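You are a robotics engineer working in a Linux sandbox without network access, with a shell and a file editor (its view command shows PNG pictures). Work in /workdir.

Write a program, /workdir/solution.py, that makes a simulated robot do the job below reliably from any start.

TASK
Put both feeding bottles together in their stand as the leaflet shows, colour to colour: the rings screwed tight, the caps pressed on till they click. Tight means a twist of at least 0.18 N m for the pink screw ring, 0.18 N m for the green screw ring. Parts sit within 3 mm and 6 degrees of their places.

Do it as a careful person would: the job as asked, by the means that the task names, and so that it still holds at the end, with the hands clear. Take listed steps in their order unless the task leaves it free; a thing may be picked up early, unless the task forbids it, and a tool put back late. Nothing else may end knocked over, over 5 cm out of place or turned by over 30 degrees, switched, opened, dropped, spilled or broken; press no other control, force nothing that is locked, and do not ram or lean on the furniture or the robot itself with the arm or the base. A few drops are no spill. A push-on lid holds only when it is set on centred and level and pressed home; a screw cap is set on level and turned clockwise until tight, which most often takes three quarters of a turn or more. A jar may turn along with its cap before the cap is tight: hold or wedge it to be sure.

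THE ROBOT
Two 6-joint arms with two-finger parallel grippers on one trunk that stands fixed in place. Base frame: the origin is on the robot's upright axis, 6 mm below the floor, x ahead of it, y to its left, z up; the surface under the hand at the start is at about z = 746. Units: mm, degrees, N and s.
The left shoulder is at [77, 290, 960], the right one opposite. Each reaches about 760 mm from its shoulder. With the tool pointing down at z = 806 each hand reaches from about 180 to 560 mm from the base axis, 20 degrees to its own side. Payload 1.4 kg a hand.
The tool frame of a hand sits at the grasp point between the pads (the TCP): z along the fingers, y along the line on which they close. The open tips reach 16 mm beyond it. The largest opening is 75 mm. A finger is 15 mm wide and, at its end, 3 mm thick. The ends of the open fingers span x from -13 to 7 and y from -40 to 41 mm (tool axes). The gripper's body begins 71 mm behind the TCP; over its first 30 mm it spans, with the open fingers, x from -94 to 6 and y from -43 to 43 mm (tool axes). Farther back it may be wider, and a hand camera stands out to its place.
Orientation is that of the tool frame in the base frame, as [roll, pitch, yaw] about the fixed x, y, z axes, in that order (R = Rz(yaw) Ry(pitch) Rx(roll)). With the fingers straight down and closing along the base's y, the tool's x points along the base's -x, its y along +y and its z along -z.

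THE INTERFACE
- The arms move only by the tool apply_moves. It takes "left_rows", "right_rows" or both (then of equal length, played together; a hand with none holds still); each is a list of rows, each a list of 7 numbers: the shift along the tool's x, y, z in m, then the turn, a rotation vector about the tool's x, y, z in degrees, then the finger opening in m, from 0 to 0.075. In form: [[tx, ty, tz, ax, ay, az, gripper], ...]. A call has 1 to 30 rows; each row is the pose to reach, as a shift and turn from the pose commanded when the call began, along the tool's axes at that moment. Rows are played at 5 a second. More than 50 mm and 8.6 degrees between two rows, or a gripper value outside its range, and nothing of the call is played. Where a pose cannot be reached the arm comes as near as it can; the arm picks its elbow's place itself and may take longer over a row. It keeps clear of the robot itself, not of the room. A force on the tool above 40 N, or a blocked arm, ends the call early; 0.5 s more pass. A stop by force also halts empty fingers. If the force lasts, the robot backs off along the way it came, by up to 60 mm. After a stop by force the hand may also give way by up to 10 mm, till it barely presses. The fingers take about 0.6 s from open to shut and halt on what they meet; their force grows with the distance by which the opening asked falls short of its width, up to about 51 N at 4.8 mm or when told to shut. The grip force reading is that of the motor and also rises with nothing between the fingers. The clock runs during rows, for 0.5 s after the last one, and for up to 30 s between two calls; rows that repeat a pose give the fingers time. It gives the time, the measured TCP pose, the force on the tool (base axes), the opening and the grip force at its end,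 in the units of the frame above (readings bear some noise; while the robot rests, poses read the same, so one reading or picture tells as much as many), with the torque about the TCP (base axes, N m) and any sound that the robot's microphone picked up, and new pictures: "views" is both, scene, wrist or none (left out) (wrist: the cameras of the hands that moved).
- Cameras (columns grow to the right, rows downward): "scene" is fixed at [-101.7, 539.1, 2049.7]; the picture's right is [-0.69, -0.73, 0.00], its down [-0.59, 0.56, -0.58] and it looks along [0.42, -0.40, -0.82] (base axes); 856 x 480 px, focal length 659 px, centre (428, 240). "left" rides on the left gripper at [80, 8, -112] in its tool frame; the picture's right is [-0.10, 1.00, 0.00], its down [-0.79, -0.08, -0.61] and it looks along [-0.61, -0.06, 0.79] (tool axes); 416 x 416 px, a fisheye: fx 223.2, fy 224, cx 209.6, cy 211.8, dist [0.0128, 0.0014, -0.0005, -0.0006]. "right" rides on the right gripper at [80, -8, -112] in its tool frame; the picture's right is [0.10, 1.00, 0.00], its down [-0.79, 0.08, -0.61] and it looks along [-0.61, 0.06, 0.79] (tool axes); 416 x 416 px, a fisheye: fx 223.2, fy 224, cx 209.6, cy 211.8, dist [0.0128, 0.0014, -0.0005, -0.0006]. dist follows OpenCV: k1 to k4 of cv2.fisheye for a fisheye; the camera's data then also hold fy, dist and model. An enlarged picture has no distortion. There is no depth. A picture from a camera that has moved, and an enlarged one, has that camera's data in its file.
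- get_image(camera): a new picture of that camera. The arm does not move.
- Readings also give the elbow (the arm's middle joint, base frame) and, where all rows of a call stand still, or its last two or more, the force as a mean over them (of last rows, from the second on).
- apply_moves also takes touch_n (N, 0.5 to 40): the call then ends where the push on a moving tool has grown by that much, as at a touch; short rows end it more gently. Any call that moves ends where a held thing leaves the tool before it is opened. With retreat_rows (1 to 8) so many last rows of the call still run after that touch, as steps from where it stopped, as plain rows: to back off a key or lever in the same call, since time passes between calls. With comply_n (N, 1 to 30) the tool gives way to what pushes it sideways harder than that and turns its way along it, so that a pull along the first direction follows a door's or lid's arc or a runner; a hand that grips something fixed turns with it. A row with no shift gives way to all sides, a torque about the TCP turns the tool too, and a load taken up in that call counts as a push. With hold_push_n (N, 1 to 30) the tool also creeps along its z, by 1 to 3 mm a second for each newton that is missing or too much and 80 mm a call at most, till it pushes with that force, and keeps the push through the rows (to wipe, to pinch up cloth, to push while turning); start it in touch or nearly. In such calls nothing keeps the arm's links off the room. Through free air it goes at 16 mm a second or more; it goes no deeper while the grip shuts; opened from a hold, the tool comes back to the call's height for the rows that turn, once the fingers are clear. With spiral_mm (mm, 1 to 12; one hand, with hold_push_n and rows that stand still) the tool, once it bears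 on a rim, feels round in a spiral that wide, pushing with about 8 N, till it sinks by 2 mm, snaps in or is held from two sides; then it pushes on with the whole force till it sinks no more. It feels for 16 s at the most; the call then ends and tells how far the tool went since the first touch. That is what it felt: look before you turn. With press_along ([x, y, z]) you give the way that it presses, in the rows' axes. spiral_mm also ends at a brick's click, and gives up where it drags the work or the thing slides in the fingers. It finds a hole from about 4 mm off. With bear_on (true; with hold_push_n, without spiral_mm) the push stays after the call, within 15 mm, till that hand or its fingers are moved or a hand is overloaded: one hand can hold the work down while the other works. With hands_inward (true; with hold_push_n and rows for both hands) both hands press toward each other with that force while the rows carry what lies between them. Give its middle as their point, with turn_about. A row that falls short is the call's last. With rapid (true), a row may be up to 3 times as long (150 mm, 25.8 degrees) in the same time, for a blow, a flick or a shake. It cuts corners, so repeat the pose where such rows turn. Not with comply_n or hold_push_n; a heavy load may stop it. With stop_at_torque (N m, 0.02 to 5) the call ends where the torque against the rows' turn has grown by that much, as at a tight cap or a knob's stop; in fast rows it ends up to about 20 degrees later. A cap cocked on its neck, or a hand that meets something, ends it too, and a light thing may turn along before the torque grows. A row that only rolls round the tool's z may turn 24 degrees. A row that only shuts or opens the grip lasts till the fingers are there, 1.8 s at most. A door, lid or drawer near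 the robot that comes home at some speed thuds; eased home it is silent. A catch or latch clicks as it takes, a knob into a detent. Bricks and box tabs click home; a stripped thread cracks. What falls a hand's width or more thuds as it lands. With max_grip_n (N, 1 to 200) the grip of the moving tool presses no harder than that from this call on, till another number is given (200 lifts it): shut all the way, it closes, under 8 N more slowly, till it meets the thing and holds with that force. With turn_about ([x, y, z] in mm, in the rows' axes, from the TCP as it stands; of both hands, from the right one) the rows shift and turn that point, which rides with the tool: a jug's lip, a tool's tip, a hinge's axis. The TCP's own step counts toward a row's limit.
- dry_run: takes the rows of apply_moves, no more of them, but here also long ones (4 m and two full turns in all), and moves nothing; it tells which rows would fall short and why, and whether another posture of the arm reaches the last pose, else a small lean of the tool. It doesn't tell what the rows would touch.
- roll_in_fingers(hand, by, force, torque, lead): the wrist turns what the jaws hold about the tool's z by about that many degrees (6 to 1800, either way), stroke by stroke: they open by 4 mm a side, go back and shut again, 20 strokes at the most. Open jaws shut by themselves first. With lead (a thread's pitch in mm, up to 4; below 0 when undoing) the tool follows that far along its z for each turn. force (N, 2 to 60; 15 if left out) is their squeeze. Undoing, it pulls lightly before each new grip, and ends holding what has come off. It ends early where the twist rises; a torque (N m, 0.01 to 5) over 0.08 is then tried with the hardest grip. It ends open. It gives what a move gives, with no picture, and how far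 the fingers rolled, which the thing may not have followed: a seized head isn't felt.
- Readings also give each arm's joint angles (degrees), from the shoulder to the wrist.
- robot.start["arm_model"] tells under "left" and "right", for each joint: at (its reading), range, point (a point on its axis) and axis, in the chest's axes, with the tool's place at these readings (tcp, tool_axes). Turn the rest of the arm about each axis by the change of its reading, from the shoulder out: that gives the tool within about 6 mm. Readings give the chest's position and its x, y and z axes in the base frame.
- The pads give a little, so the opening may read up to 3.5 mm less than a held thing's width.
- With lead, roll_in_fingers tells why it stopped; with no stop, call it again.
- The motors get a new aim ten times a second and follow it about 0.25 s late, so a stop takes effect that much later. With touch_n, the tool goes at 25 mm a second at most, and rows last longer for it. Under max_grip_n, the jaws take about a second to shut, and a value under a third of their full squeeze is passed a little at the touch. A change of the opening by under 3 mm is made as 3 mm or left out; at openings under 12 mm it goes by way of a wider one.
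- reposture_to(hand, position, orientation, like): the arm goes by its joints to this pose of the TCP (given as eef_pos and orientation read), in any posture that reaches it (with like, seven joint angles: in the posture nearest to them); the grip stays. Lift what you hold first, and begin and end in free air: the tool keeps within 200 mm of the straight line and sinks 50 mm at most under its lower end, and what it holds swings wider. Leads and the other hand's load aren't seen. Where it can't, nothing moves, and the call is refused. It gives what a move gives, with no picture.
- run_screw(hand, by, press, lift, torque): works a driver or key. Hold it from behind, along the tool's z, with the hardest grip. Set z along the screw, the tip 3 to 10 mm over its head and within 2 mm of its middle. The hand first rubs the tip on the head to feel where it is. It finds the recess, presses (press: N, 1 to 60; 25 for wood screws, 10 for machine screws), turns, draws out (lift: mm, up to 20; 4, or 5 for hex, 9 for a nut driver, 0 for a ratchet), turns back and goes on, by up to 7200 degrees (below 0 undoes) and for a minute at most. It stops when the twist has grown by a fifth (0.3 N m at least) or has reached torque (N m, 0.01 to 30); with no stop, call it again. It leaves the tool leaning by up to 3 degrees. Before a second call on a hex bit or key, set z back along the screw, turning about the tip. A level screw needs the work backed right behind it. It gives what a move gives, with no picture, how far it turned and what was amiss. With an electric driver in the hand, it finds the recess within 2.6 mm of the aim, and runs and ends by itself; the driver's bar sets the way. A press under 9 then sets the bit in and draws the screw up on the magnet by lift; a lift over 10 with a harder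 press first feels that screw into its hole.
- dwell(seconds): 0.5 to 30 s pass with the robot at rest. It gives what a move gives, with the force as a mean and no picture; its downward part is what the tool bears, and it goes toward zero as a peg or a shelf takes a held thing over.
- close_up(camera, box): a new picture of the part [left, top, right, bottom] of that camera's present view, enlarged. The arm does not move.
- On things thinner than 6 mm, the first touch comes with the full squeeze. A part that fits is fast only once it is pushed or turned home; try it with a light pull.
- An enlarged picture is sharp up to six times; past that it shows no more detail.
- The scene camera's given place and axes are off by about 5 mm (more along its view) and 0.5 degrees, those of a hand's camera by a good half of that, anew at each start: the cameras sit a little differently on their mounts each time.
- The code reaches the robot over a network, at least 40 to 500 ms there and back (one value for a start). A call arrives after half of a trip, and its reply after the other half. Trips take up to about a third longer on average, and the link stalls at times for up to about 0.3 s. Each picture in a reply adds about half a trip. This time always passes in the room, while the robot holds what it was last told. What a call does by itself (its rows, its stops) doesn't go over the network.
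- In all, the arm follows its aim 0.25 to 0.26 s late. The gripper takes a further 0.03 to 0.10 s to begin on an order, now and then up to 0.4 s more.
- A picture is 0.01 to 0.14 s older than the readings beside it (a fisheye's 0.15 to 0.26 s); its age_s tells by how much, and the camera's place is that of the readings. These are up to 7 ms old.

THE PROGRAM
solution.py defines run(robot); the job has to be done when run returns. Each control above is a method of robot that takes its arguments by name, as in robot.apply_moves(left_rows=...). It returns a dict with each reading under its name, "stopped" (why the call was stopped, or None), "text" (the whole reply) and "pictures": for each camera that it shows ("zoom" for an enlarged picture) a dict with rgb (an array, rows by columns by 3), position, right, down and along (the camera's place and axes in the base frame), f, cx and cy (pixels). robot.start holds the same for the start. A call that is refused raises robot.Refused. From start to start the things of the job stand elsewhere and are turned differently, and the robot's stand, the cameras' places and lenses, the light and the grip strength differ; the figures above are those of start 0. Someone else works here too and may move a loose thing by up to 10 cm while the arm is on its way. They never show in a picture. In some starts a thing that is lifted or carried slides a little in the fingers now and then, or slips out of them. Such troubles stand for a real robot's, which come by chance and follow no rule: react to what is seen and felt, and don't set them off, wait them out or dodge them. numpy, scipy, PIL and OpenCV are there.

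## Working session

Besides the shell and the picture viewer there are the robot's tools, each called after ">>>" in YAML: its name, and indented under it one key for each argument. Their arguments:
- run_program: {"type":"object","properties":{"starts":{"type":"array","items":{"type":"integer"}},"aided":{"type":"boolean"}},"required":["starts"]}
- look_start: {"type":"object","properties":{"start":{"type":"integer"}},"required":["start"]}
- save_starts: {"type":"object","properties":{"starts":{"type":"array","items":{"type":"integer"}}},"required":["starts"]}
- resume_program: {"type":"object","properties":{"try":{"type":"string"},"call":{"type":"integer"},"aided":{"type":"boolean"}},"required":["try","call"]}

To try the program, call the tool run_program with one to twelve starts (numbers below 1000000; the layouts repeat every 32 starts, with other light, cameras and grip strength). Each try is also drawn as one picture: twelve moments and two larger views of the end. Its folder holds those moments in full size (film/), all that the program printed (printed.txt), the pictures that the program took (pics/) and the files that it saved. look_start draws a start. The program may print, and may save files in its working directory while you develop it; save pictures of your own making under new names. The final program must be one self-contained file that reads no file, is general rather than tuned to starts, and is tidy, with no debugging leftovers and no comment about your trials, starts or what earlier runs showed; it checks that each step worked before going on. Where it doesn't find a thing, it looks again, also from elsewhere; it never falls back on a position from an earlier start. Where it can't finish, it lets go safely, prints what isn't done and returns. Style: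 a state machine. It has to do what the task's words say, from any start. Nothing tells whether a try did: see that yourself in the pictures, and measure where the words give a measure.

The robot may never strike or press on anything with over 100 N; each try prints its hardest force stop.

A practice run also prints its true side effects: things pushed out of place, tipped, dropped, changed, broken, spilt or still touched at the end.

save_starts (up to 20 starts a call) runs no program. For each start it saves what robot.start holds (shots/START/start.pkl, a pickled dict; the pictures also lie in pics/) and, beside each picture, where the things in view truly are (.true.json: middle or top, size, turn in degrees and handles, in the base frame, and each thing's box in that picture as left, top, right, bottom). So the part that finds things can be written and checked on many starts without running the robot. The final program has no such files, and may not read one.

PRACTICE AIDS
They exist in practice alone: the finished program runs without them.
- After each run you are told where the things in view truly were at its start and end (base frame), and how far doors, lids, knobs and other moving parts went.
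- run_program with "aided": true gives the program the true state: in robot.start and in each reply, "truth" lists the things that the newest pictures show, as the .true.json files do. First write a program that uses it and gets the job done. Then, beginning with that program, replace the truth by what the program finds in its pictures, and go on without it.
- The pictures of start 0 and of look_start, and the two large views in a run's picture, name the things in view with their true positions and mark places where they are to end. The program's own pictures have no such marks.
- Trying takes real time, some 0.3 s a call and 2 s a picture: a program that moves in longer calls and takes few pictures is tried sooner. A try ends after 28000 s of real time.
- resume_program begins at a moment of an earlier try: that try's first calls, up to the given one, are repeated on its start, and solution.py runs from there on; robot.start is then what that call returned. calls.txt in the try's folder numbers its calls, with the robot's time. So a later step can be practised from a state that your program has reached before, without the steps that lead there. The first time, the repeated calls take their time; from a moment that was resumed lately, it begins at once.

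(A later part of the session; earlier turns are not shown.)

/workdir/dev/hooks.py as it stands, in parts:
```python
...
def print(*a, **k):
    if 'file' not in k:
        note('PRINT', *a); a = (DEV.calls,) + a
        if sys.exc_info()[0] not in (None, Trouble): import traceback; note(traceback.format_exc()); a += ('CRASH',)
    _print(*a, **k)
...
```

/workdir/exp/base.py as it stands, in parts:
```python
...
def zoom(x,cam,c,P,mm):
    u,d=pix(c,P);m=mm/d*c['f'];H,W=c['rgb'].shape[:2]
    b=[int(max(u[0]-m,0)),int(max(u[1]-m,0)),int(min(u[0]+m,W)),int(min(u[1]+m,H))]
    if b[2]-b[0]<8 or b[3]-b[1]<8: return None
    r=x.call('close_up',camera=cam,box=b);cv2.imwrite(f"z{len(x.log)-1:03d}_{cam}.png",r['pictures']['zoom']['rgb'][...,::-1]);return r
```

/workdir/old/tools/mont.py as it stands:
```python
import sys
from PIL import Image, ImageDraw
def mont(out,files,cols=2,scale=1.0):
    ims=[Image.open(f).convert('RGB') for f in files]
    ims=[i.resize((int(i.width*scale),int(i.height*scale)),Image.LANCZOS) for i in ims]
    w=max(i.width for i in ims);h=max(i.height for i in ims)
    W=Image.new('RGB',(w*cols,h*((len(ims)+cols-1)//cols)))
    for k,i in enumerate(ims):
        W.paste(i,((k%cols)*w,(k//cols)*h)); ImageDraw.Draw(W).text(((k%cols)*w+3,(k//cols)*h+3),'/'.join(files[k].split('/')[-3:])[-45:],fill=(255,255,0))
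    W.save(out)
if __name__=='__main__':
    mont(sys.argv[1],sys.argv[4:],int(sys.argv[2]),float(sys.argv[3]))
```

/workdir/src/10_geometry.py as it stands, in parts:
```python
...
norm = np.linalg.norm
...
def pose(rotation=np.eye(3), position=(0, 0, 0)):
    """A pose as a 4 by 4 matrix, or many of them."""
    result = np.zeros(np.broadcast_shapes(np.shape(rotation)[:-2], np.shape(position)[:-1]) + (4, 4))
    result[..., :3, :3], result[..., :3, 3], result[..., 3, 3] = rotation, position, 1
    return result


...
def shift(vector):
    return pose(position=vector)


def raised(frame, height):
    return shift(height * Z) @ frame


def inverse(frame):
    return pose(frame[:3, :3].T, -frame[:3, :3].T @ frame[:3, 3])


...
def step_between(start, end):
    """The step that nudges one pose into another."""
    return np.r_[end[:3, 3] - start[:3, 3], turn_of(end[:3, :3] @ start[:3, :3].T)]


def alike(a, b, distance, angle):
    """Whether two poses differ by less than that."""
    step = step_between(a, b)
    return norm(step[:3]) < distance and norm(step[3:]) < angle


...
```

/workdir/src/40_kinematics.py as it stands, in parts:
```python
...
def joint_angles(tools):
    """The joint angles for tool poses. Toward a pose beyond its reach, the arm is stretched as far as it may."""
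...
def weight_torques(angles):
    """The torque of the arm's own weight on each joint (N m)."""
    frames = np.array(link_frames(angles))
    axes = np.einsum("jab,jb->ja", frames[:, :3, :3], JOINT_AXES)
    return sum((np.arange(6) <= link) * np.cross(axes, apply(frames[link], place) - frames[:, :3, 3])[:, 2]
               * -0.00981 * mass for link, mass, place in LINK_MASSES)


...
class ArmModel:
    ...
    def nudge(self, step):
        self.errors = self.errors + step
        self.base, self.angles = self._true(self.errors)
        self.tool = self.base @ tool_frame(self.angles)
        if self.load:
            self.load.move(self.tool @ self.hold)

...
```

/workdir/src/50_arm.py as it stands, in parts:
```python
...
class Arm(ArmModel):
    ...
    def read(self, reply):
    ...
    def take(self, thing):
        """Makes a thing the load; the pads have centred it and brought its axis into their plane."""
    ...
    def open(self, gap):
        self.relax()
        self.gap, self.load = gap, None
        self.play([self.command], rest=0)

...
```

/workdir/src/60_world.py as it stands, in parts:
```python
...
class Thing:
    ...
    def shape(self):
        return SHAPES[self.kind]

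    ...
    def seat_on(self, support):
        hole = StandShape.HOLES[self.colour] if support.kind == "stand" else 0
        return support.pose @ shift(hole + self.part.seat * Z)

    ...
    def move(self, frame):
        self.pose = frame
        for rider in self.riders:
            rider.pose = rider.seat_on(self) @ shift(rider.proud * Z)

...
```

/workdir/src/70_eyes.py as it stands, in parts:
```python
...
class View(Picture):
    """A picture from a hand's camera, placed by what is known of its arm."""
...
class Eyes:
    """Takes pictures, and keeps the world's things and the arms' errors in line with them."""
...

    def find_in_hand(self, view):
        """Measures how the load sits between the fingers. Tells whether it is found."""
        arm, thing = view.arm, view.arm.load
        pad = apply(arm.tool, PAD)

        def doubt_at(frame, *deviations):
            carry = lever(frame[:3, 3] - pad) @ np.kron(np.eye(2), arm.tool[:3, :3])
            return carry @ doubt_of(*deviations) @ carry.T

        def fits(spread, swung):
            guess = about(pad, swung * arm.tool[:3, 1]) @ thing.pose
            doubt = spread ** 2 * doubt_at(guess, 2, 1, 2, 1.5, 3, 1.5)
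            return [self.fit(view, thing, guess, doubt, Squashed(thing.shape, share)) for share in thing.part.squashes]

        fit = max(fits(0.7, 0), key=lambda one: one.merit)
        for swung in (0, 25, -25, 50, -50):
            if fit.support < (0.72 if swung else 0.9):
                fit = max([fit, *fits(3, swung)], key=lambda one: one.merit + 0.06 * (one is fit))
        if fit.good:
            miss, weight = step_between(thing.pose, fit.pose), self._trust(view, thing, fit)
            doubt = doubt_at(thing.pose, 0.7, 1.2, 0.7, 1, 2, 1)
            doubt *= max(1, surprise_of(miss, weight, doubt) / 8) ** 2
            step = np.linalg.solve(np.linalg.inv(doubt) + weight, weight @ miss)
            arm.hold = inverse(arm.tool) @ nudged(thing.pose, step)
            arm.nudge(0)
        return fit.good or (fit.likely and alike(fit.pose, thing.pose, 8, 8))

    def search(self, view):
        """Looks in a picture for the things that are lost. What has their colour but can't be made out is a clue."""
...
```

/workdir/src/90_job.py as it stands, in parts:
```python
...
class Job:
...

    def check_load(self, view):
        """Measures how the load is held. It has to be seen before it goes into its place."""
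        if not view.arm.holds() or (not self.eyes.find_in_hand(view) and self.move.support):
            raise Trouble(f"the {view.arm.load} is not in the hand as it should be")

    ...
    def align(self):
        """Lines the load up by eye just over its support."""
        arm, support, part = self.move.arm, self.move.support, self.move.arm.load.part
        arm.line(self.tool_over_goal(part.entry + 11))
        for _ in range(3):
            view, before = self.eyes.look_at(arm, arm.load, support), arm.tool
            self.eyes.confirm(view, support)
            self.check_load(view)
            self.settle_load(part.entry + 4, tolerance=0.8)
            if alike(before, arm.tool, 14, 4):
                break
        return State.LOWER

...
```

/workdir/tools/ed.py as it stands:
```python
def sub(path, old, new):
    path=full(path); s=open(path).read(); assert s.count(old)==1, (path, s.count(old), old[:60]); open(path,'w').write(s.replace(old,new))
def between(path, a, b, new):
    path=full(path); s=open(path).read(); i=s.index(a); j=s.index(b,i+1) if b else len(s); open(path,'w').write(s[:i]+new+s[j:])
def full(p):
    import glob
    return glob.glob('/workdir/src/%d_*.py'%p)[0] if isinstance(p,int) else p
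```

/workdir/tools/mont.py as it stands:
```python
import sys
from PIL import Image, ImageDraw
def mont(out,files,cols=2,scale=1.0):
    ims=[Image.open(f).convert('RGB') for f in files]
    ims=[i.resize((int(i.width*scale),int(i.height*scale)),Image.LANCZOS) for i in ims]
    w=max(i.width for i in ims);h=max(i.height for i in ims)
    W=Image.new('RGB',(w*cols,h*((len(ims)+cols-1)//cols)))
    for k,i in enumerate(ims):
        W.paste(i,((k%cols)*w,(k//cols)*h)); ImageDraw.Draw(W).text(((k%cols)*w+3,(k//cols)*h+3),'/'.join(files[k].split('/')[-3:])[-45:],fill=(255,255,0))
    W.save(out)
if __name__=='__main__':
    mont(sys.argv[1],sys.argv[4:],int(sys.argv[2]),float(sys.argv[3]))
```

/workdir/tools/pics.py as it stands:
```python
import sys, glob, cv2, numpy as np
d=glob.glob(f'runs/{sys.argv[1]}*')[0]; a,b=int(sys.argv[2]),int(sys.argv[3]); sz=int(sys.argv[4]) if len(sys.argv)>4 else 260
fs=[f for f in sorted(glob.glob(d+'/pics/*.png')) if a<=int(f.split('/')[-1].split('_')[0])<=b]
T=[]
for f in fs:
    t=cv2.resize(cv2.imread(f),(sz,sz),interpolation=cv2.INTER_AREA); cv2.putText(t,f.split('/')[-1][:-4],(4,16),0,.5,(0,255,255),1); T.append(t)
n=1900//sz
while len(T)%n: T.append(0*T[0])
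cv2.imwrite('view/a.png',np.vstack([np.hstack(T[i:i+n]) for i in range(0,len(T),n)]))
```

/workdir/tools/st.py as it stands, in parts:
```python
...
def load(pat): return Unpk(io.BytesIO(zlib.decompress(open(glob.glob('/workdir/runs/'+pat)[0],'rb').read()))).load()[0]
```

View /workdir/view/a.png

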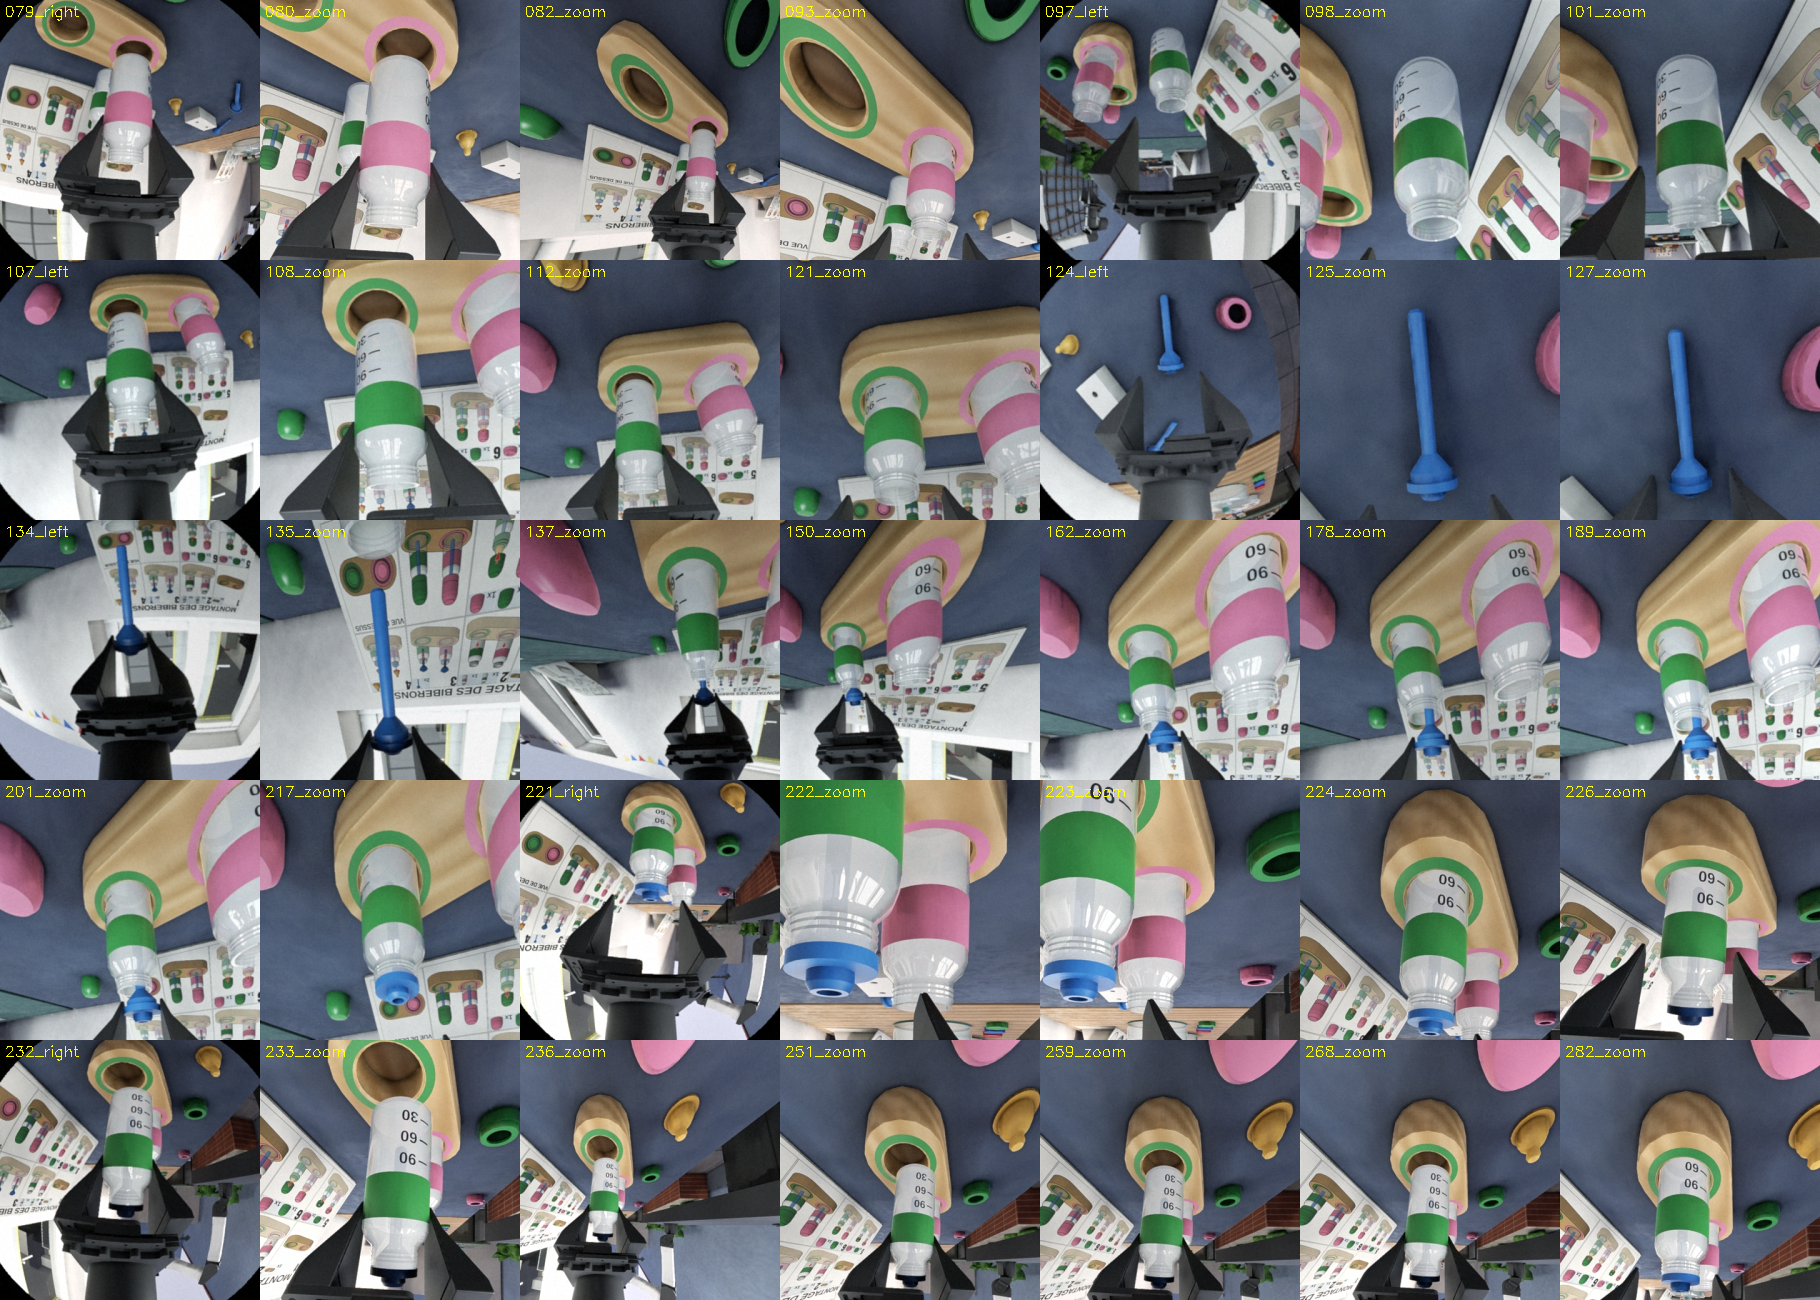

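```bash
cd /workdir && python3 tools/pics.py 053_start1021 134 162 470 && for n in 121_zoom 134_left 135_zoom 137_zoom 150_zoom 162_zoom 178_zoom; do echo $n $(cat runs/053_start1021/pics/$n.json); done; python3 - <<'EOF'
import cv2,numpy as np
a=cv2.imread('/workdir/view/a.png')
for i,n in enumerate(['03_141s','04_216s','05_305s']):
    s=cv2.imread(f'/workdir/runs/053_start1021/film/{n}.png'); h,w=s.shape[:2]
    a[470:,470*(i+1):470*(i+2)]=cv2.resize(s[int(.1*h):int(.6*h),int(.55*w-.25*h):int(.55*w+.25*h)],(470,470),interpolation=cv2.INTER_CUBIC)
cv2.imwrite('/workdir/view/a.png',a)
EOF
sed -n 108,126p runs/053_start1021/calls.txt | tr '\n' ';'
```

```text
121_zoom {"position": [336.1, -42.6, 935.3], "right": [-0.104, 0.994, -0.0327], "down": [0.3573, 0.068, 0.9315], "along": [0.9281, 0.0852, -0.3623], "f": 296.6, "cx": 186.8, "cy": 409.8, "age_s": 0.195}
134_left {"position": [330.5, -22.8, 944.8], "right": [0.0744, 0.9972, -0.0042], "down": [-0.3907, 0.033, 0.92], "along": [0.9175, -0.0668, 0.392], "f": 223.2, "cx": 209.6, "cy": 211.8, "fy": 224.0, "dist": [0.0128, 0.0014, -0.0005, -0.0006], "model": "fisheye", "age_s": 0.183}
135_zoom {"position": [330.5, -22.8, 944.8], "right": [0.0744, 0.9972, -0.0042], "down": [-0.3907, 0.033, 0.92], "along": [0.9175, -0.0668, 0.3921], "f": 272.3, "cx": 211.5, "cy": 369.3, "age_s": 0.166}
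137_zoom {"position": [329.0, -23.0, 855.0], "right": [0.0709, 0.9975, -0.0011], "down": [-0.3883, 0.0286, 0.9211], "along": [0.9188, -0.0649, 0.3893], "f": 138.0, "cx": 295.7, "cy": 295.7, "age_s": 0.165}
150_zoom {"position": [334.7, -11.6, 896.4], "right": [0.2135, 0.9726, -0.0921], "down": [0.0151, 0.0911, 0.9957], "along": [0.9769, -0.2139, 0.0047], "f": 137.9, "cx": 120.1, "cy": 295.5, "age_s": 0.17}
162_zoom {"position": [328.7, -9.9, 909.8], "right": [0.1915, 0.9792, -0.0668], "down": [0.0843, 0.0513, 0.9951], "along": [0.9779, -0.1962, -0.0728], "f": 221.4, "cx": 199.8, "cy": 369.0, "age_s": 0.196}
178_zoom {"position": [324.7, -27.8, 931.6], "right": [0.0641, 0.9978, -0.0147], "down": [0.1462, 0.0051, 0.9892], "along": [0.9872, -0.0655, -0.1456], "f": 229.2, "cx": 211.6, "cy": 375.5, "age_s": 0.171}
108 193.1 s apply_moves;109 200.0 s apply_moves;110 200.0 s get_image;111 200.3 s close_up;112 203.0 s apply_moves;113 203.1 s close_up;114 204.9 s apply_moves;115 206.5 s apply_moves;116 207.9 s apply_moves;117 209.4 s apply_moves;118 210.8 s apply_moves;119 212.2 s apply_moves;120 213.5 s apply_moves;121 214.9 s apply_moves;122 216.3 s apply_moves;123 217.7 s apply_moves;124 217.8 s close_up;125 219.3 s apply_moves;126 220.7 s apply_moves;
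```

View /workdir/view/a.png

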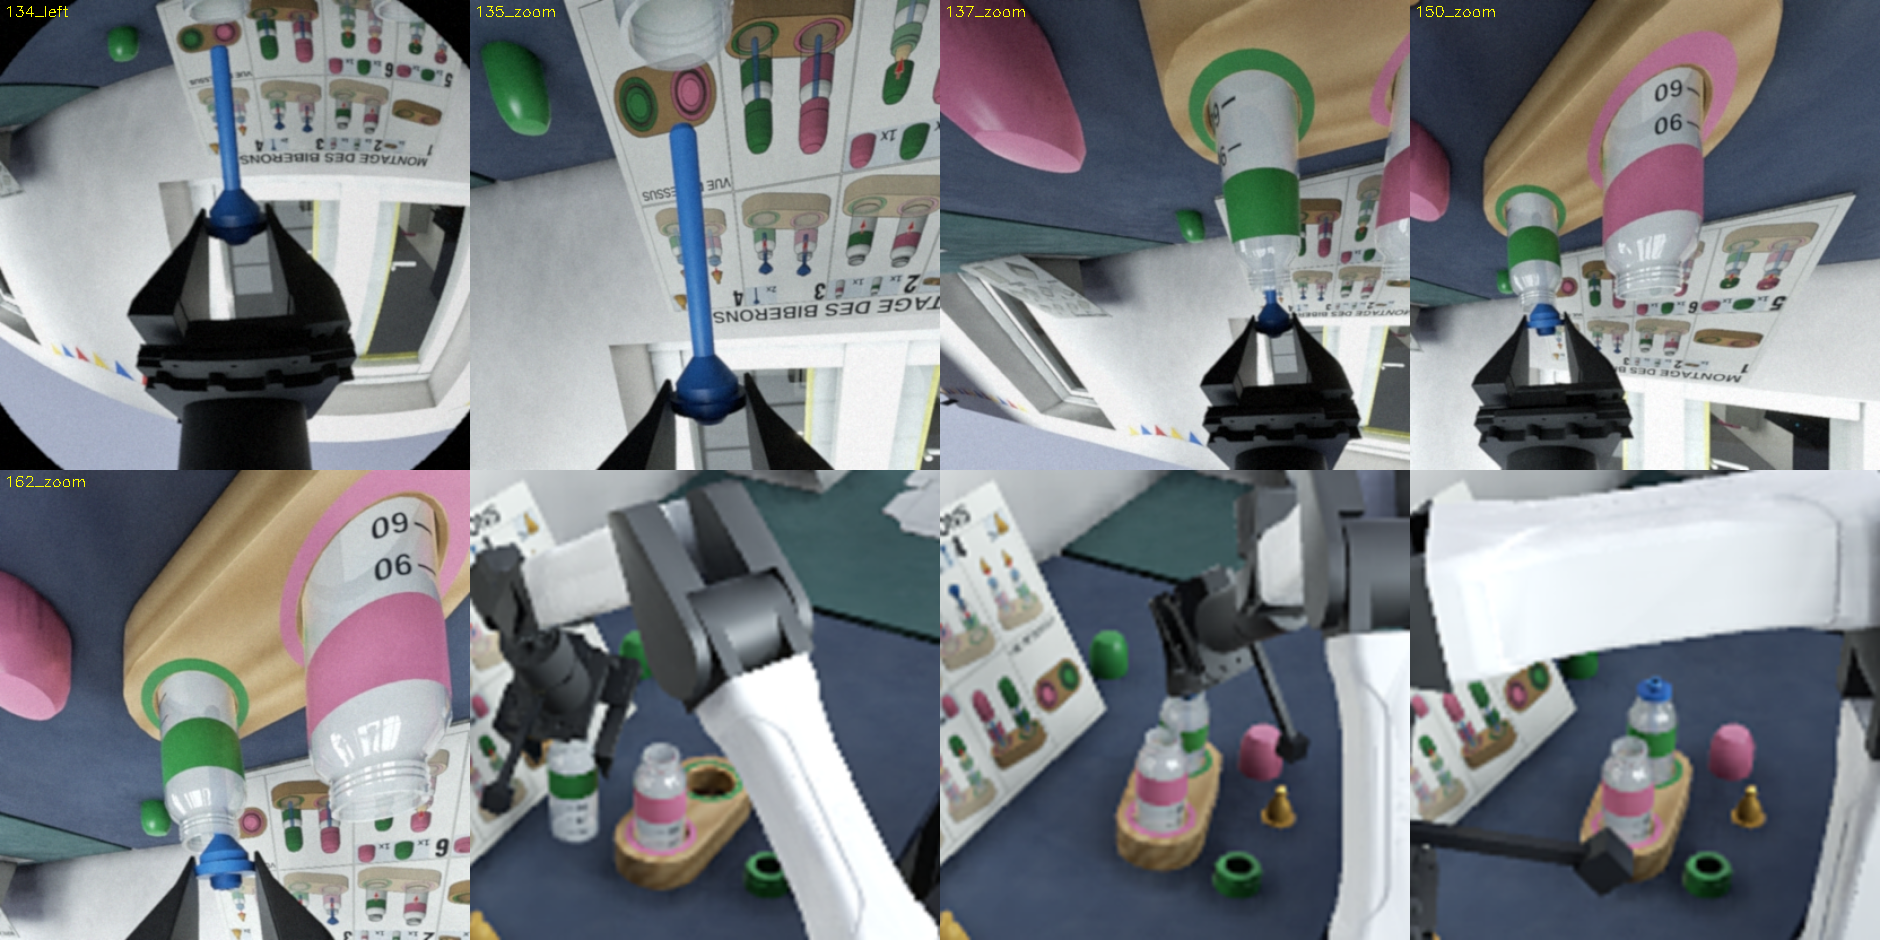

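```bash
cd /workdir && bash dev/build.sh && cat dev/build.sh && cat tools/lg.sh tools/sh.sh && python3 - <<'EOF'
import glob,re,numpy as np,collections
rows=[]
for f in sorted(glob.glob('/workdir/runs/0[45]*_*/log.txt')):
    st=None
    for l in open(f):
        m=re.match(r'(\d+) ([A-Z_]{4,})\b',l)
        if m and m[2]!='PRINT': st=m[2]
        m=re.match(r'(\d+) +in hand (\w+) (\w+) (\w+) ([\d.]+) ([\d.]+) (\d+) \[(.*?)\]',l)
        if m:
            v=np.array(m[8].split(),float); rows.append((f[14:28],int(m[1]),st,m[4],m[2],float(m[5]),float(m[6]),int(m[7]),np.linalg.norm(v[:3]),np.linalg.norm(v[3:])))
for st in ('CARRY','ALIGN','LIFT','CLAMP'):
  for k in ('bottle','tube','teat','ring','cap'):
    r=[x for x in rows if x[2]==st and x[3]==k]
    if r: print(st,k,len(r),'notfound',sum(x[4]=='False' for x in r),'shift',np.percentile([x[8] for x in r],[50,90,99,100]).round(1),'turn',np.percentile([x[9] for x in r],[50,90,99,100]).round(1))
for x in rows:
    if x[2]=='ALIGN' and (x[9]>7 or x[8]>5): print(x[:8],round(x[8],1),round(x[9],1))
EOF
```

```text
cd /workdir; cat src/*.py dev/hooks.py $2 > solution.py; python3 -m py_compile solution.py; [ -n "$1" ] && echo "$1" > dev/resume.txt; true
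# lg.sh run from to [exclude]
grep -v "cand\|leaflet" /workdir/runs/$1/log.txt | awk -v a=$2 -v b=$3 '$1>=a && $1<=b' | grep -Ev "${4:-zzzz}" | sed -E 's/ +/ /g; s/\[ /[/g; s/; the commanded.*//; s/ F \[[^]]*\]//' | cut -c1-140 | awk '/^[0-9]+ [A-Z_]+$/{printf "%s ", $2; next} {print}'
cd /workdir/runs/$1/v; k=$2; shift; shift; f=""; for n in "$@"; do g=$(printf %04d.jpg $n); [ -f $g ] && f="$f $g" || echo "no $n"; done; python3 /workdir/tools/mont.py /workdir/view/a.png ${COLS:-3} $k $f
CARRY bottle 201 notfound 0 shift [ 0.5  1.2  2.5 17.2] turn [0.3 0.7 2.6 3.3]
CARRY tube 125 notfound 0 shift [0.5 1.3 4.1 5.1] turn [0.5 1.2 3.8 5.3]
CARRY teat 99 notfound 0 shift [ 0.8  1.7  4.3 10.1] turn [ 1.2  2.5  5.7 12.7]
CARRY ring 97 notfound 0 shift [0.6 1.  3.1 5. ] turn [0.3 0.5 2.  2.6]
CARRY cap 86 notfound 0 shift [0.8 1.3 1.8 2. ] turn [0.9 1.6 2.8 5.4]
ALIGN bottle 194 notfound 0 shift [0.2 0.5 0.7 2. ] turn [0.2 0.3 0.7 0.8]
ALIGN tube 93 notfound 0 shift [0.3 0.5 1.8 4.9] turn [0.3 0.7 4.3 4.3]
ALIGN teat 114 notfound 0 shift [0.4 0.8 1.2 3.5] turn [0.6 1.9 3.7 3.9]
ALIGN ring 146 notfound 0 shift [0.3 0.5 1.9 3.9] turn [0.2 1.2 2.8 4.4]
ALIGN cap 87 notfound 0 shift [0.4 0.7 1.2 1.6] turn [0.5 1.7 2.4 2.9]
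LIFT bottle 95 notfound 0 shift [0.5 0.9 1.1 1.2] turn [0.4 0.8 1.1 1.2]
CLAMP bottle 87 notfound 0 shift [0.4 0.6 0.9 1.2] turn [0.2 0.5 0.9 1.1]
```

>>> run_program:
  starts: [1021,1034]
  aided: true

```text
start 1021: the program ran to its end; ended at 1039 s after 573 calls; force stops 0; side effects: none; picture: runs/055_start1021/film.png
truly, at the start (base frame, mm): beech bottle stand middle [461.0, 23.0, 750.0], turned -81.0 degrees; pink feeding bottle middle [535.0, -139.0, 795.0], turned -118.0 degrees; blue vent tube middle [342.0, 338.0, 744.0], turned 164.0 degrees; amber teat middle [375.0, -86.0, 752.0], turned -81.0 degrees; green feeding bottle middle [553.0, 96.0, 795.0], turned -126.0 degrees; blue vent tube middle [428.0, 532.0, 744.0], turned 129.0 degrees; amber teat middle [505.0, 282.0, 752.0], turned 81.0 degrees; pink screw ring middle [242.0, 336.0, 744.0], turned -32.0 degrees; pink teat cap middle [443.0, -150.0, 757.0], turned -9.0 degrees; green screw ring middle [347.0, 31.0, 744.0], turned -112.0 degrees; green teat cap middle [719.0, -203.0, 757.0], turned 1.0 degrees; white draining block middle [477.0, 409.0, 750.0], turned -79.0 degrees; leaflet middle [712.0, 101.0, 865.0], turned -80.0 degrees
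truly, at the end (base frame, mm): beech bottle stand middle [460.0, 22.0, 750.0], turned -82.0 degrees; pink feeding bottle middle [452.0, 74.0, 803.0], turned 120.0 degrees; blue vent tube middle [468.0, -29.0, 824.0], turned -47.0 degrees; green feeding bottle middle [468.0, -29.0, 803.0], turned 88.0 degrees; blue vent tube middle [452.0, 74.0, 824.0], turned 10.0 degrees; amber teat middle [451.0, 74.0, 892.0], turned -48.0 degrees; pink screw ring middle [452.0, 74.0, 866.0], turned -43.0 degrees; pink teat cap middle [452.0, 74.0, 896.0], turned -37.0 degrees; green screw ring middle [468.0, -29.0, 866.0], turned -35.0 degrees; green teat cap middle [468.0, -29.0, 896.0], turned 58.0 degrees; white draining block middle [477.0, 409.0, 750.0], turned -79.0 degrees
233 check: the amber teat does not sit in its place
573 Both bottles are put together in their stand.

start 1034: the program ran to its end; ended at 1033 s after 574 calls; force stops 0; side effects: none; picture: runs/055_start1034/film.png
truly, at the start (base frame, mm): beech bottle stand middle [553.0, -121.0, 749.0], turned 50.0 degrees; pink feeding bottle middle [477.0, -487.0, 794.0], turned -41.0 degrees; blue vent tube middle [510.0, 189.0, 743.0], turned -45.0 degrees; amber teat middle [340.0, -258.0, 751.0], turned 170.0 degrees; green feeding bottle middle [361.0, 5.0, 794.0], turned -144.0 degrees; blue vent tube middle [603.0, 92.0, 743.0], turned 125.0 degrees; amber teat middle [383.0, 202.0, 751.0], turned -42.0 degrees; pink screw ring middle [382.0, -164.0, 743.0], turned -111.0 degrees; pink teat cap middle [511.0, -367.0, 756.0], turned -13.0 degrees; green screw ring middle [367.0, -410.0, 743.0], turned -177.0 degrees; green teat cap middle [616.0, -307.0, 756.0], turned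 -132.0 degrees; white draining block middle [628.0, 222.0, 749.0], turned -102.0 degrees
truly, at the end (base frame, mm): beech bottle stand middle [552.0, -121.0, 749.0], turned 49.0 degrees; pink feeding bottle middle [519.0, -161.0, 802.0], turned -112.0 degrees; blue vent tube middle [586.0, -82.0, 823.0], turned -67.0 degrees; green feeding bottle middle [585.0, -82.0, 802.0], turned 8.0 degrees; blue vent tube middle [518.0, -161.0, 823.0], turned -150.0 degrees; pink screw ring middle [519.0, -161.0, 865.0], turned -108.0 degrees; pink teat cap middle [519.0, -161.0, 894.0], turned -14.0 degrees; green screw ring middle [585.0, -82.0, 865.0], turned -150.0 degrees; green teat cap middle [585.0, -82.0, 894.0], turned 179.0 degrees
574 Both bottles are put together in their stand.
```

```bash
cd /workdir && export OMP_NUM_THREADS=1 OPENBLAS_NUM_THREADS=1 && cat tools/st.py && grep -n "PICK\|ALIGN" runs/055_start1021/log.txt | sed -n 1,10p | cut -c1-150; cat > tools/replay1021.py <<'EOF'
import sys,json;sys.path.insert(0,'/workdir/tools');from st import *
np.set_printoptions(suppress=True,precision=1)
fs=sorted(glob.glob('/workdir/runs/055_start1021/st/*_ALIGN'))
for f in fs:
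    j=load(f[14:])
    if j.move.arm.load.kind=='tube': break
arm=j.move.arm; print(f, arm.name, j.move.support, arm.opening)
lens=j.eyes.lenses[arm]
def view(n):
    s=json.load(open(f'/workdir/runs/053_start1021/pics/{n}.json')); s['rgb']=cv2.imread(f'/workdir/runs/053_start1021/pics/{n}.png')[...,::-1].copy()
    cam=pose(Rotation.from_matrix(np.c_[s['right'],s['down'],s['along']]).as_matrix(),s['position'])
    arm.readings=joint_angles(inverse(arm.shoulder)@cam@inverse(lens.mount)); arm.torques=weight_torques(arm.readings); arm.nudge(0)
    return View(s,arm,lens.table_tint)
old=Eyes.fit
def fit(self,v,t,g,*a):
    r=old(self,v,t,g,*a); print(f'  sup {r.support:.2f} seen {r.seen:.2f} merit {r.merit:.2f} filled {r.filled:.2f}', step_between(t.pose@shift(101*Z),r.pose@shift(101*Z))); return r
Eyes.fit=fit
v=view('135_zoom'); green=j.world.bottles[1]
want=raised(arm.load.seat_on(green),116); arm.load.pose=want; arm.take(arm.load)
for n in ('135_zoom','135_zoom','137_zoom'):
    v=view(n); h=arm.load.pose; print(n, j.eyes.find_in_hand(v,*([] if len(sys.argv)<2 or n!='137_zoom' else [eval(sys.argv[1])])), step_between(h@shift(101*Z),arm.load.pose@shift(101*Z)))
EOF
python3 tools/replay1021.py
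```

```text
import sys,glob,zlib,io,pickle;sys.path.insert(0,'/workdir/tools');import lib;S=lib.load();from sol import *
import sol
np.set_printoptions(suppress=True,precision=1,linewidth=200)
class Unpk(pickle.Unpickler):
    def persistent_load(s,p): return None if p[0]=='robot' else getattr(sol,p[1]) if p[0]=='cls' else np.zeros(p[1],np.float32)
def load(pat): return Unpk(io.BytesIO(zlib.decompress(open(glob.glob('/workdir/runs/'+pat)[0],'rb').read()))).load()[0]
75:34 PICK left green bottle to wood stand cost 2 alpha 35 h 86 [-22.  41.   0. -75.   1.   2.] 
89:49 ALIGN
105:60 PICK right pink bottle to wood stand cost 2 alpha 35 h 86 [ 17.  35.   9. -77.  13.  19.] 
119:75 ALIGN
135:89 PICK left blue tube to green bottle cost 5 alpha 75 h 101 [ 27.  35.  26. -55.  -5.  49.] 
147:104 ALIGN
162:113 PICK left blue tube to [359.1 345.3 736.5] cost 8 alpha 95 h 101 [ 35.  56. -17. -51.   2.   6.] 
185:134 PICK left blue tube to pink bottle cost 3 alpha 55 h 101 [ 46.  48.  11. -42. -21.  50.] 
198:147 ALIGN
213:159 PICK left amber teat to pink bottle cost 2 alpha 20 h 16 [ -3.  44.   7. -65.  13.  41.] 
/workdir/runs/055_start1021/st/0104_ALIGN left green bottle 35.2
  sup 0.90 seen 0.79 merit 0.90 filled 0.88 [ 0.5  0.1  3.7  0.2 -0.2  0. ]
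  sup 0.90 seen 0.78 merit 0.90 filled 0.89 [1.1 0.1 3.8 0.2 0.4 0.4]
135_zoom True [ 0.2  0.1  3.6  0.2 -0.3  0. ]
  sup 0.89 seen 0.78 merit 0.89 filled 0.88 [ 0.5 -0.1  0.2  0.   0.4 -0. ]
  sup 0.88 seen 0.78 merit 0.88 filled 0.89 [ 0.9 -0.1  0.3  0.1  0.8  0.1]
135_zoom True [ 0.1 -0.   0.1  0.   0.1 -0. ]
  sup 0.70 seen 0.26 merit 0.40 filled 0.37 [ 1.6 -0.1  0.7 -0.3 -0.8 -0. ]
  sup 0.60 seen 0.29 merit 0.36 filled 0.43 [ 3.5 -0.2  1.3 -0.5 -2.2 -0. ]
  sup 0.35 seen 0.68 merit 0.35 filled 0.19 [-2.3  0.4 -0.5  0.1 14.6 -0.5]
  sup 0.84 seen 0.27 merit 0.45 filled 0.67 [ -1.    0.1   0.4  -2.4 -28.7  -0.3]
  sup 0.05 seen 0.87 merit 0.07 filled 0.14 [ 4.6 -1.  -9.7  3.1 42.4 -0.2]
  sup 0.96 seen 0.33 merit 0.56 filled 0.50 [ -0.4   0.1   0.1  -2.7 -30.6  -0.4]
137_zoom True [ -0.2   0.   -0.   -2.5 -29.3  -0.5]
```

```bash
cd /workdir && python3 - <<'EOF'
import glob,cv2,numpy as np
for d in ('053_start1024','054_start1034','054_start1030','054_start1036'):
    out=[]
    for f in sorted(glob.glob(f'runs/{d}/pics/*zoom.png')):
        a=cv2.imread(f).astype(float)+6; r=np.log(a[...,2]/a[...,1]); b=np.log(a[...,0]/a[...,1])
        if ((r>.15)&(r<.6)&(b<-.75)).mean()>.02: out.append(int(f.split('/')[-1][:3]))
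    print(d,out)
EOF
```

```text
053_start1024 []
054_start1034 []
054_start1030 []
054_start1036 []
```

```bash
cd /workdir && export OMP_NUM_THREADS=1 OPENBLAS_NUM_THREADS=1 && python3 - <<'EOF'
import sys; sys.path.insert(0,'tools')
from ed import *
sub(70, '''    def find_in_hand(self, view):
        """Measures how the load sits between the fingers. Tells whether it is found."""''', '''    def find_in_hand(self, view, most_swing=180):
        """Measures how the load sits between the fingers, where it may have swung so far. Tells whether it is found."""''')
sub(70, '''                fit = max([fit, *fits(3, swung)], key=lambda one: one.merit + 0.06 * (one is fit))
''', '''                others = [one for one in fits(3, swung) if alike(one.pose, thing.pose, np.inf, most_swing)]
                fit = max([fit, *others], key=lambda one: one.merit + 0.06 * (one is fit))
''')
sub(90, '''    def check_load(self, view):''', '''    def check_load(self, view, **options):''')
sub(90, '''(not self.eyes.find_in_hand(view) and self.move.support)''', '''(not self.eyes.find_in_hand(view, **options) and self.move.support)''')
sub(90, '''            self.check_load(view)
''', '''            self.check_load(view, most_swing=8)  # half hidden in its support, it can look more tilted than it is
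''')
EOF
cat tools/lib.py | head -20; bash dev/build.sh; python3 tools/replay1021.py 8 | tail -3; python3 tools/pics.py 054_start1034 165 300 235
```

```text
import glob,os
_here=os.path.dirname(os.path.abspath(__file__))
def load(upto='99'):
    import types,sys
    m=types.ModuleType('sol');sys.modules['sol']=m
    for f in sorted(glob.glob(_here+'/../src/[0-9]*.py')):
        if os.path.basename(f)[:2]<=upto: exec(compile(open(f).read(),f,'exec'),m.__dict__)
    return m
  sup 0.05 seen 0.87 merit 0.07 filled 0.14 [ 4.6 -1.  -9.7  3.1 42.4 -0.2]
  sup 0.96 seen 0.33 merit 0.56 filled 0.50 [ -0.4   0.1   0.1  -2.7 -30.6  -0.4]
137_zoom True [ 0.1 -0.1  0.2 -0.1 -0.5 -0. ]
```

View /workdir/view/a.png

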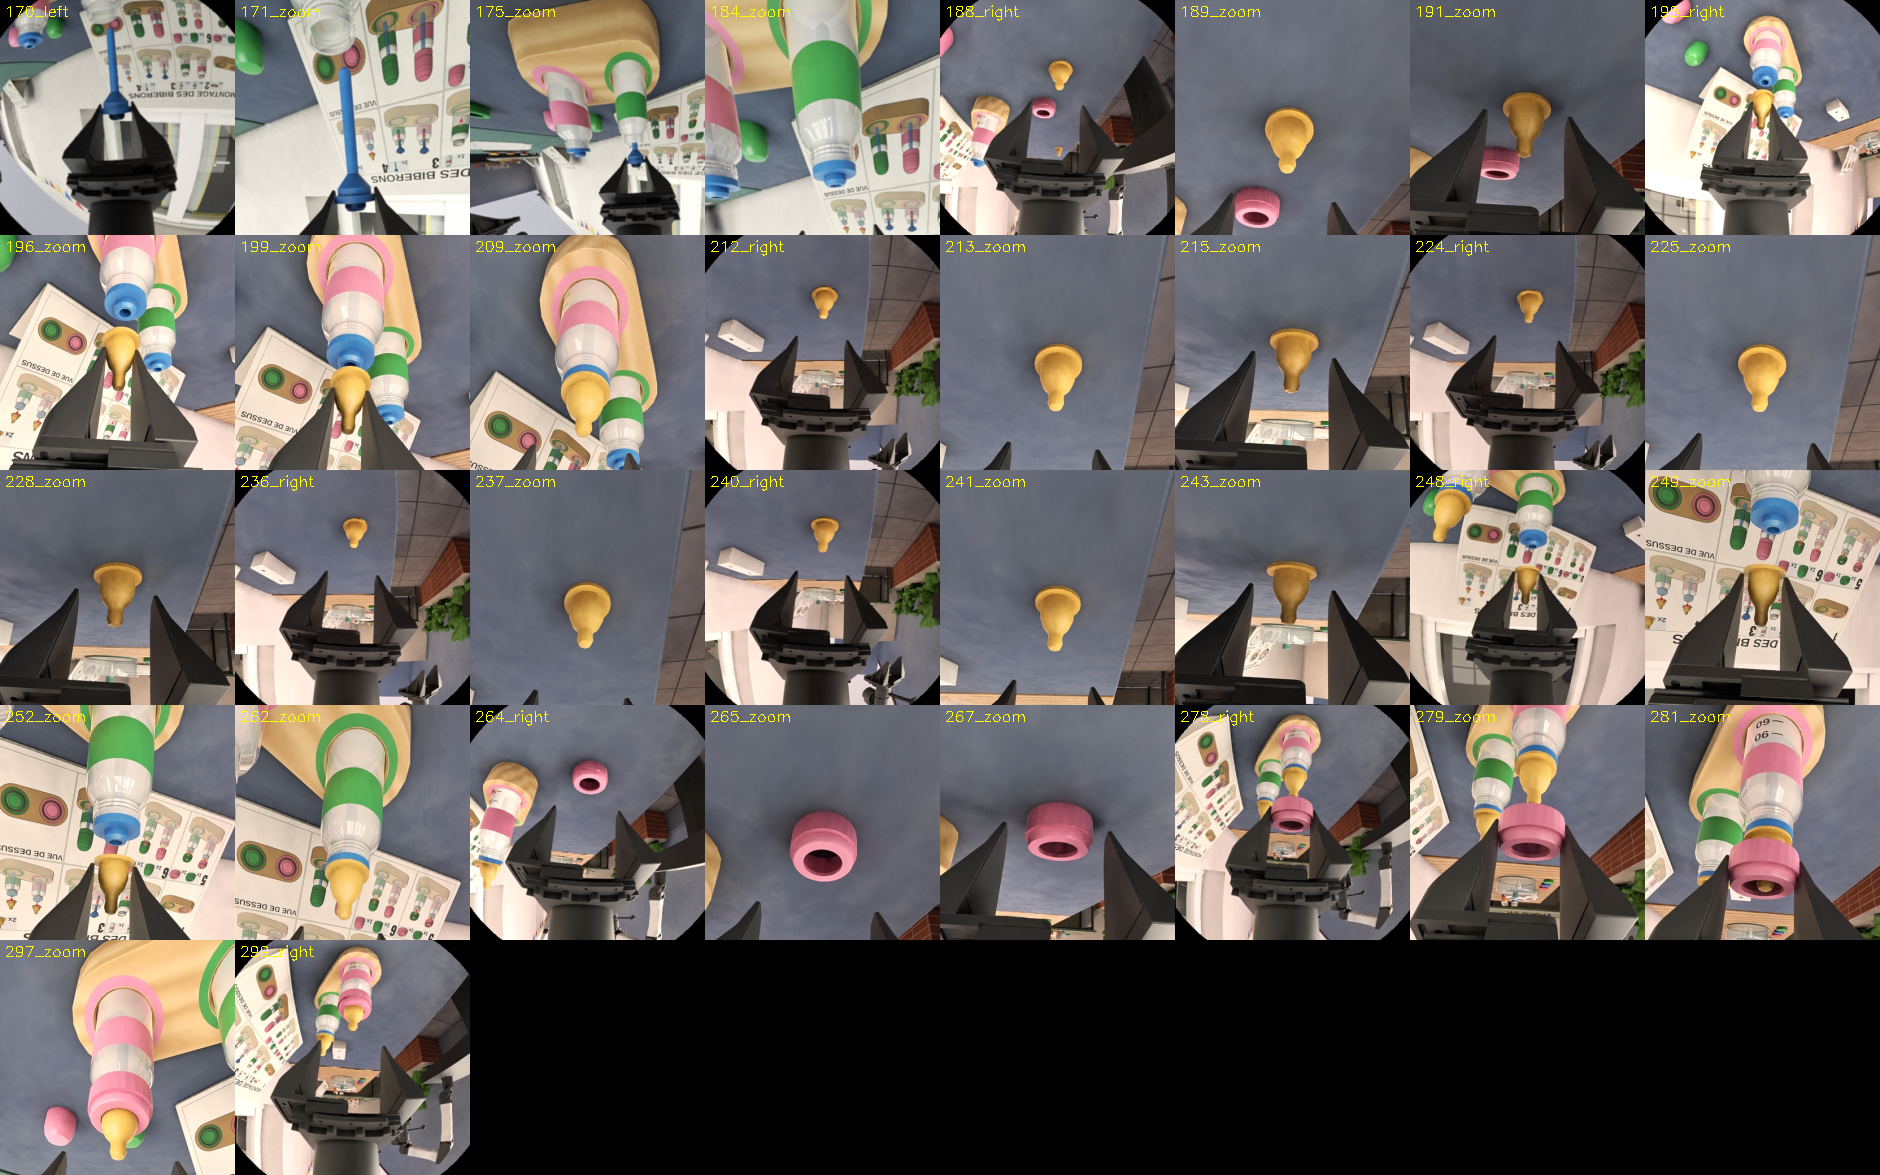

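```bash
cd /workdir && python3 - <<'EOF'
import glob,re,numpy as np
rows=[]
for f in sorted(glob.glob('/workdir/runs/0[345]*_*/log.txt')):
    T=open(f).read()
    for blk in re.split(r'\n(?=\d+ PICK)',T)[1:]:
        h=blk.split('\n')[0]
        if 'teat' not in h: continue
        m=re.search(r'shut ([\d.]+)',blk)
        if not m: continue
        pre=blk[:m.start()]
        s=re.findall(r'settle \[.*?\] -> \[(.*?)\]',pre); e=re.findall(r'saw \w amber teat.*err \[(.*?)\] tilt (\d+)',pre)
        ih=re.search(r'in hand \w+ amber teat ([\d.]+) [\d.]+ \d+ \[(.*?)\]',blk)
        ln=re.search(r'line .*\] ([\d.]+)\n',blk[m.end():])
        pr=re.search(r'PRINT (.*)',blk)
        rows.append((float(m[1]),f[14:27],h.split()[0],re.search(r'alpha (-?\d+)',h)[1],ln and ln[1],' '.join(s[-1].split()) if s else '',' '.join(e[-1][0].split()) if e else '',ih and ' '.join(ih[2].split()),blk.count('ALIGN'),pr[1][:36] if pr else ''))
rows.sort(key=lambda r:r[0])
print(len(rows),np.percentile([r[0] for r in rows],[0,5,25,50,75,90,95,100]))
for r in rows[-14:]: print(r)
print()
for r in rows[:-14]:
    if r[-1] and 'Both' not in r[-1] and r[1][:3]>='040' and r[1][:3]!='047': print(r)
EOF
```

```text
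182 [17.1   20.105 21.1   21.6   22.    22.7   23.5   31.7  ]
(23.2, '044_start4/lo', '220', '50', '23.4', '0.6 0.7 0.4 -0. -0.4 0.1', '-0.7 0.8 -1.4', '-0.9 0.1 -0.7 -0.3 1.6 0.4', 1, '')
(23.3, '052_start310/', '158', '25', '20.4', '0.1 0.2 1. 0.1 -0.1 -0.2', '-0.3 -0.9 -1.5', '-0.1 0.4 -0.2 0. 0.2 -0.', 2, '')
(23.4, '034_start58/l', '175', '-10', '21.4', '-0.3 -0.6 -0.2 -0.1 -0.2 0.2', '0.5 -1.5 0.6', '0.7 -0.3 0.6 -0.1 0.9 -0.', 0, '')
(23.5, '032_start17/l', '313', '30', '21.8', '1.2 0. -0.3 -0.2 0. -0.', '1.1 -0.7 -1.8', '-0. 0.2 0.4 -0.1 -1.2 0.1', 1, '')
(23.5, '032_start25/l', '305', '40', '23.1', '-0.2 -0.2 -0.1 -0.1 0.5 0.1', '-2.1 0.2 0.9', '-0.4 -0.1 -0. 0.3 1.1 -0.2', 1, '')
(23.5, '044_start24/l', '166', '20', '21.1', '0.2 0.6 0.4 -0. 0.1 -0.', '-1.4 0.1 -0.3', '-0.2 0.1 -0.3 0.1 2.6 -0.1', 0, '')
(23.7, '034_start22/l', '157', '25', '22.1', '-0.1 0.3 0.4 -0.1 0.3 -0.1', '-1.1 0.6 -0.5', '-0.3 0.5 -0.1 0.1 -0.6 -0.', 1, '')
(23.7, '052_start305/', '126', '30', '21.1', '0.1 0.7 1.3 0.2 0. 0.1', '-0.7 -0.6 -1.3', '-0.2 -0.2 2.1 0.1 -2.8 0.', 1, '')
(23.8, '047_start21/l', '51', '-25', '21.8', '-0.3 0. 0.3 0.2 -0.1 -0.4', '-1.9 0.8 0.3', '-0. -0.4 -0.6 -0. -1.4 0.4', 0, '')
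(24.5, '041_start55/l', '245', '50', '26.4', '0.1 0.4 0.9 0. -0.1 0.1', '-0.8 1.2 -0.8', '-1.4 0.1 -2. -0. 2. 0.1', 1, '')
(25.9, '034_start31/l', '197', '35', '26.2', '0. 0.1 -0.2 0. 0.1 0.2', '-2. 0.4 2.', '3.2 -0.1 -4.1 0.6 -8.5 -0.8', 1, '')
(29.4, '044_start21/l', '184', '115', '29.4', '-0. 0.2 0.6 -0. 0. 0.1', '', '4.7 0.6 -8.9 4.6 -11.7 2.1', 0, 'carry: the amber teat or its place h')
(31.4, '044_start21/l', '176', '115', '74.9', '0.4 0.5 -0. 0. -0. 0.2', '', None, 0, 'pick: the fingers shut to 31.4 mm on')
(31.7, '044_start21/l', '166', '115', '74.9', '-0.4 0.6 0.6 -0. 0.1 0.2', '', None, 0, 'pick: the fingers shut to 31.7 mm on')

(20.4, '044_start4/lo', '183', '40', '21.4', '-0.9 0.5 -0.3 -0.3 0.3 -0.3', '0.2 1.2 -1.3', '0.2 0.3 0.8 0. -1.2 -0.1', 1, 'check: the amber teat does not sit i')
(20.8, '043_start32/l', '73', '40', '20.8', '-0.1 0.4 0.5 0.4 0.2 0.4', '-0.7 -1. -0.3', '-0.2 0.3 -0.2 -0. 1.3 -0.', 0, 'pick green bottle [480.3 307.8 806.9')
(21.2, '052_start302/', '177', '30', '21.2', '-0.2 -0.7 -0.3 -0.2 0.1 0.2', '-3.8 1.1 0.1', '-0.9 -2.2 0.2 -0.4 -2.5 0.1', 1, 'check: the amber teat does not sit i')
(21.2, '055_start1021', '184', '25', '21.2', '-0.9 -0.5 0. -0.2 0.4 -0.2', '-0.3 0. 0.2', '-0.5 -0.2 -0.8 -0.1 1.5 0.3', 2, 'check: the amber teat does not sit i')
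(21.6, '052_start302/', '203', '35', '58.0', '-0.1 -0.4 1.1 0.1 0. -0.2', '-0.9 -0.5 0.2', None, 0, 'lift: stopped in row 8 (right hand):')
(21.7, '041_start55/l', '209', '45', '21.7', '0.8 -0.5 0.3 -0.4 -0.4 0.', '-0.2 -0.2 -0.5', '0.4 -0.3 -0.5 0. 1.8 -0.1', 1, 'check: the amber teat does not sit i')
```

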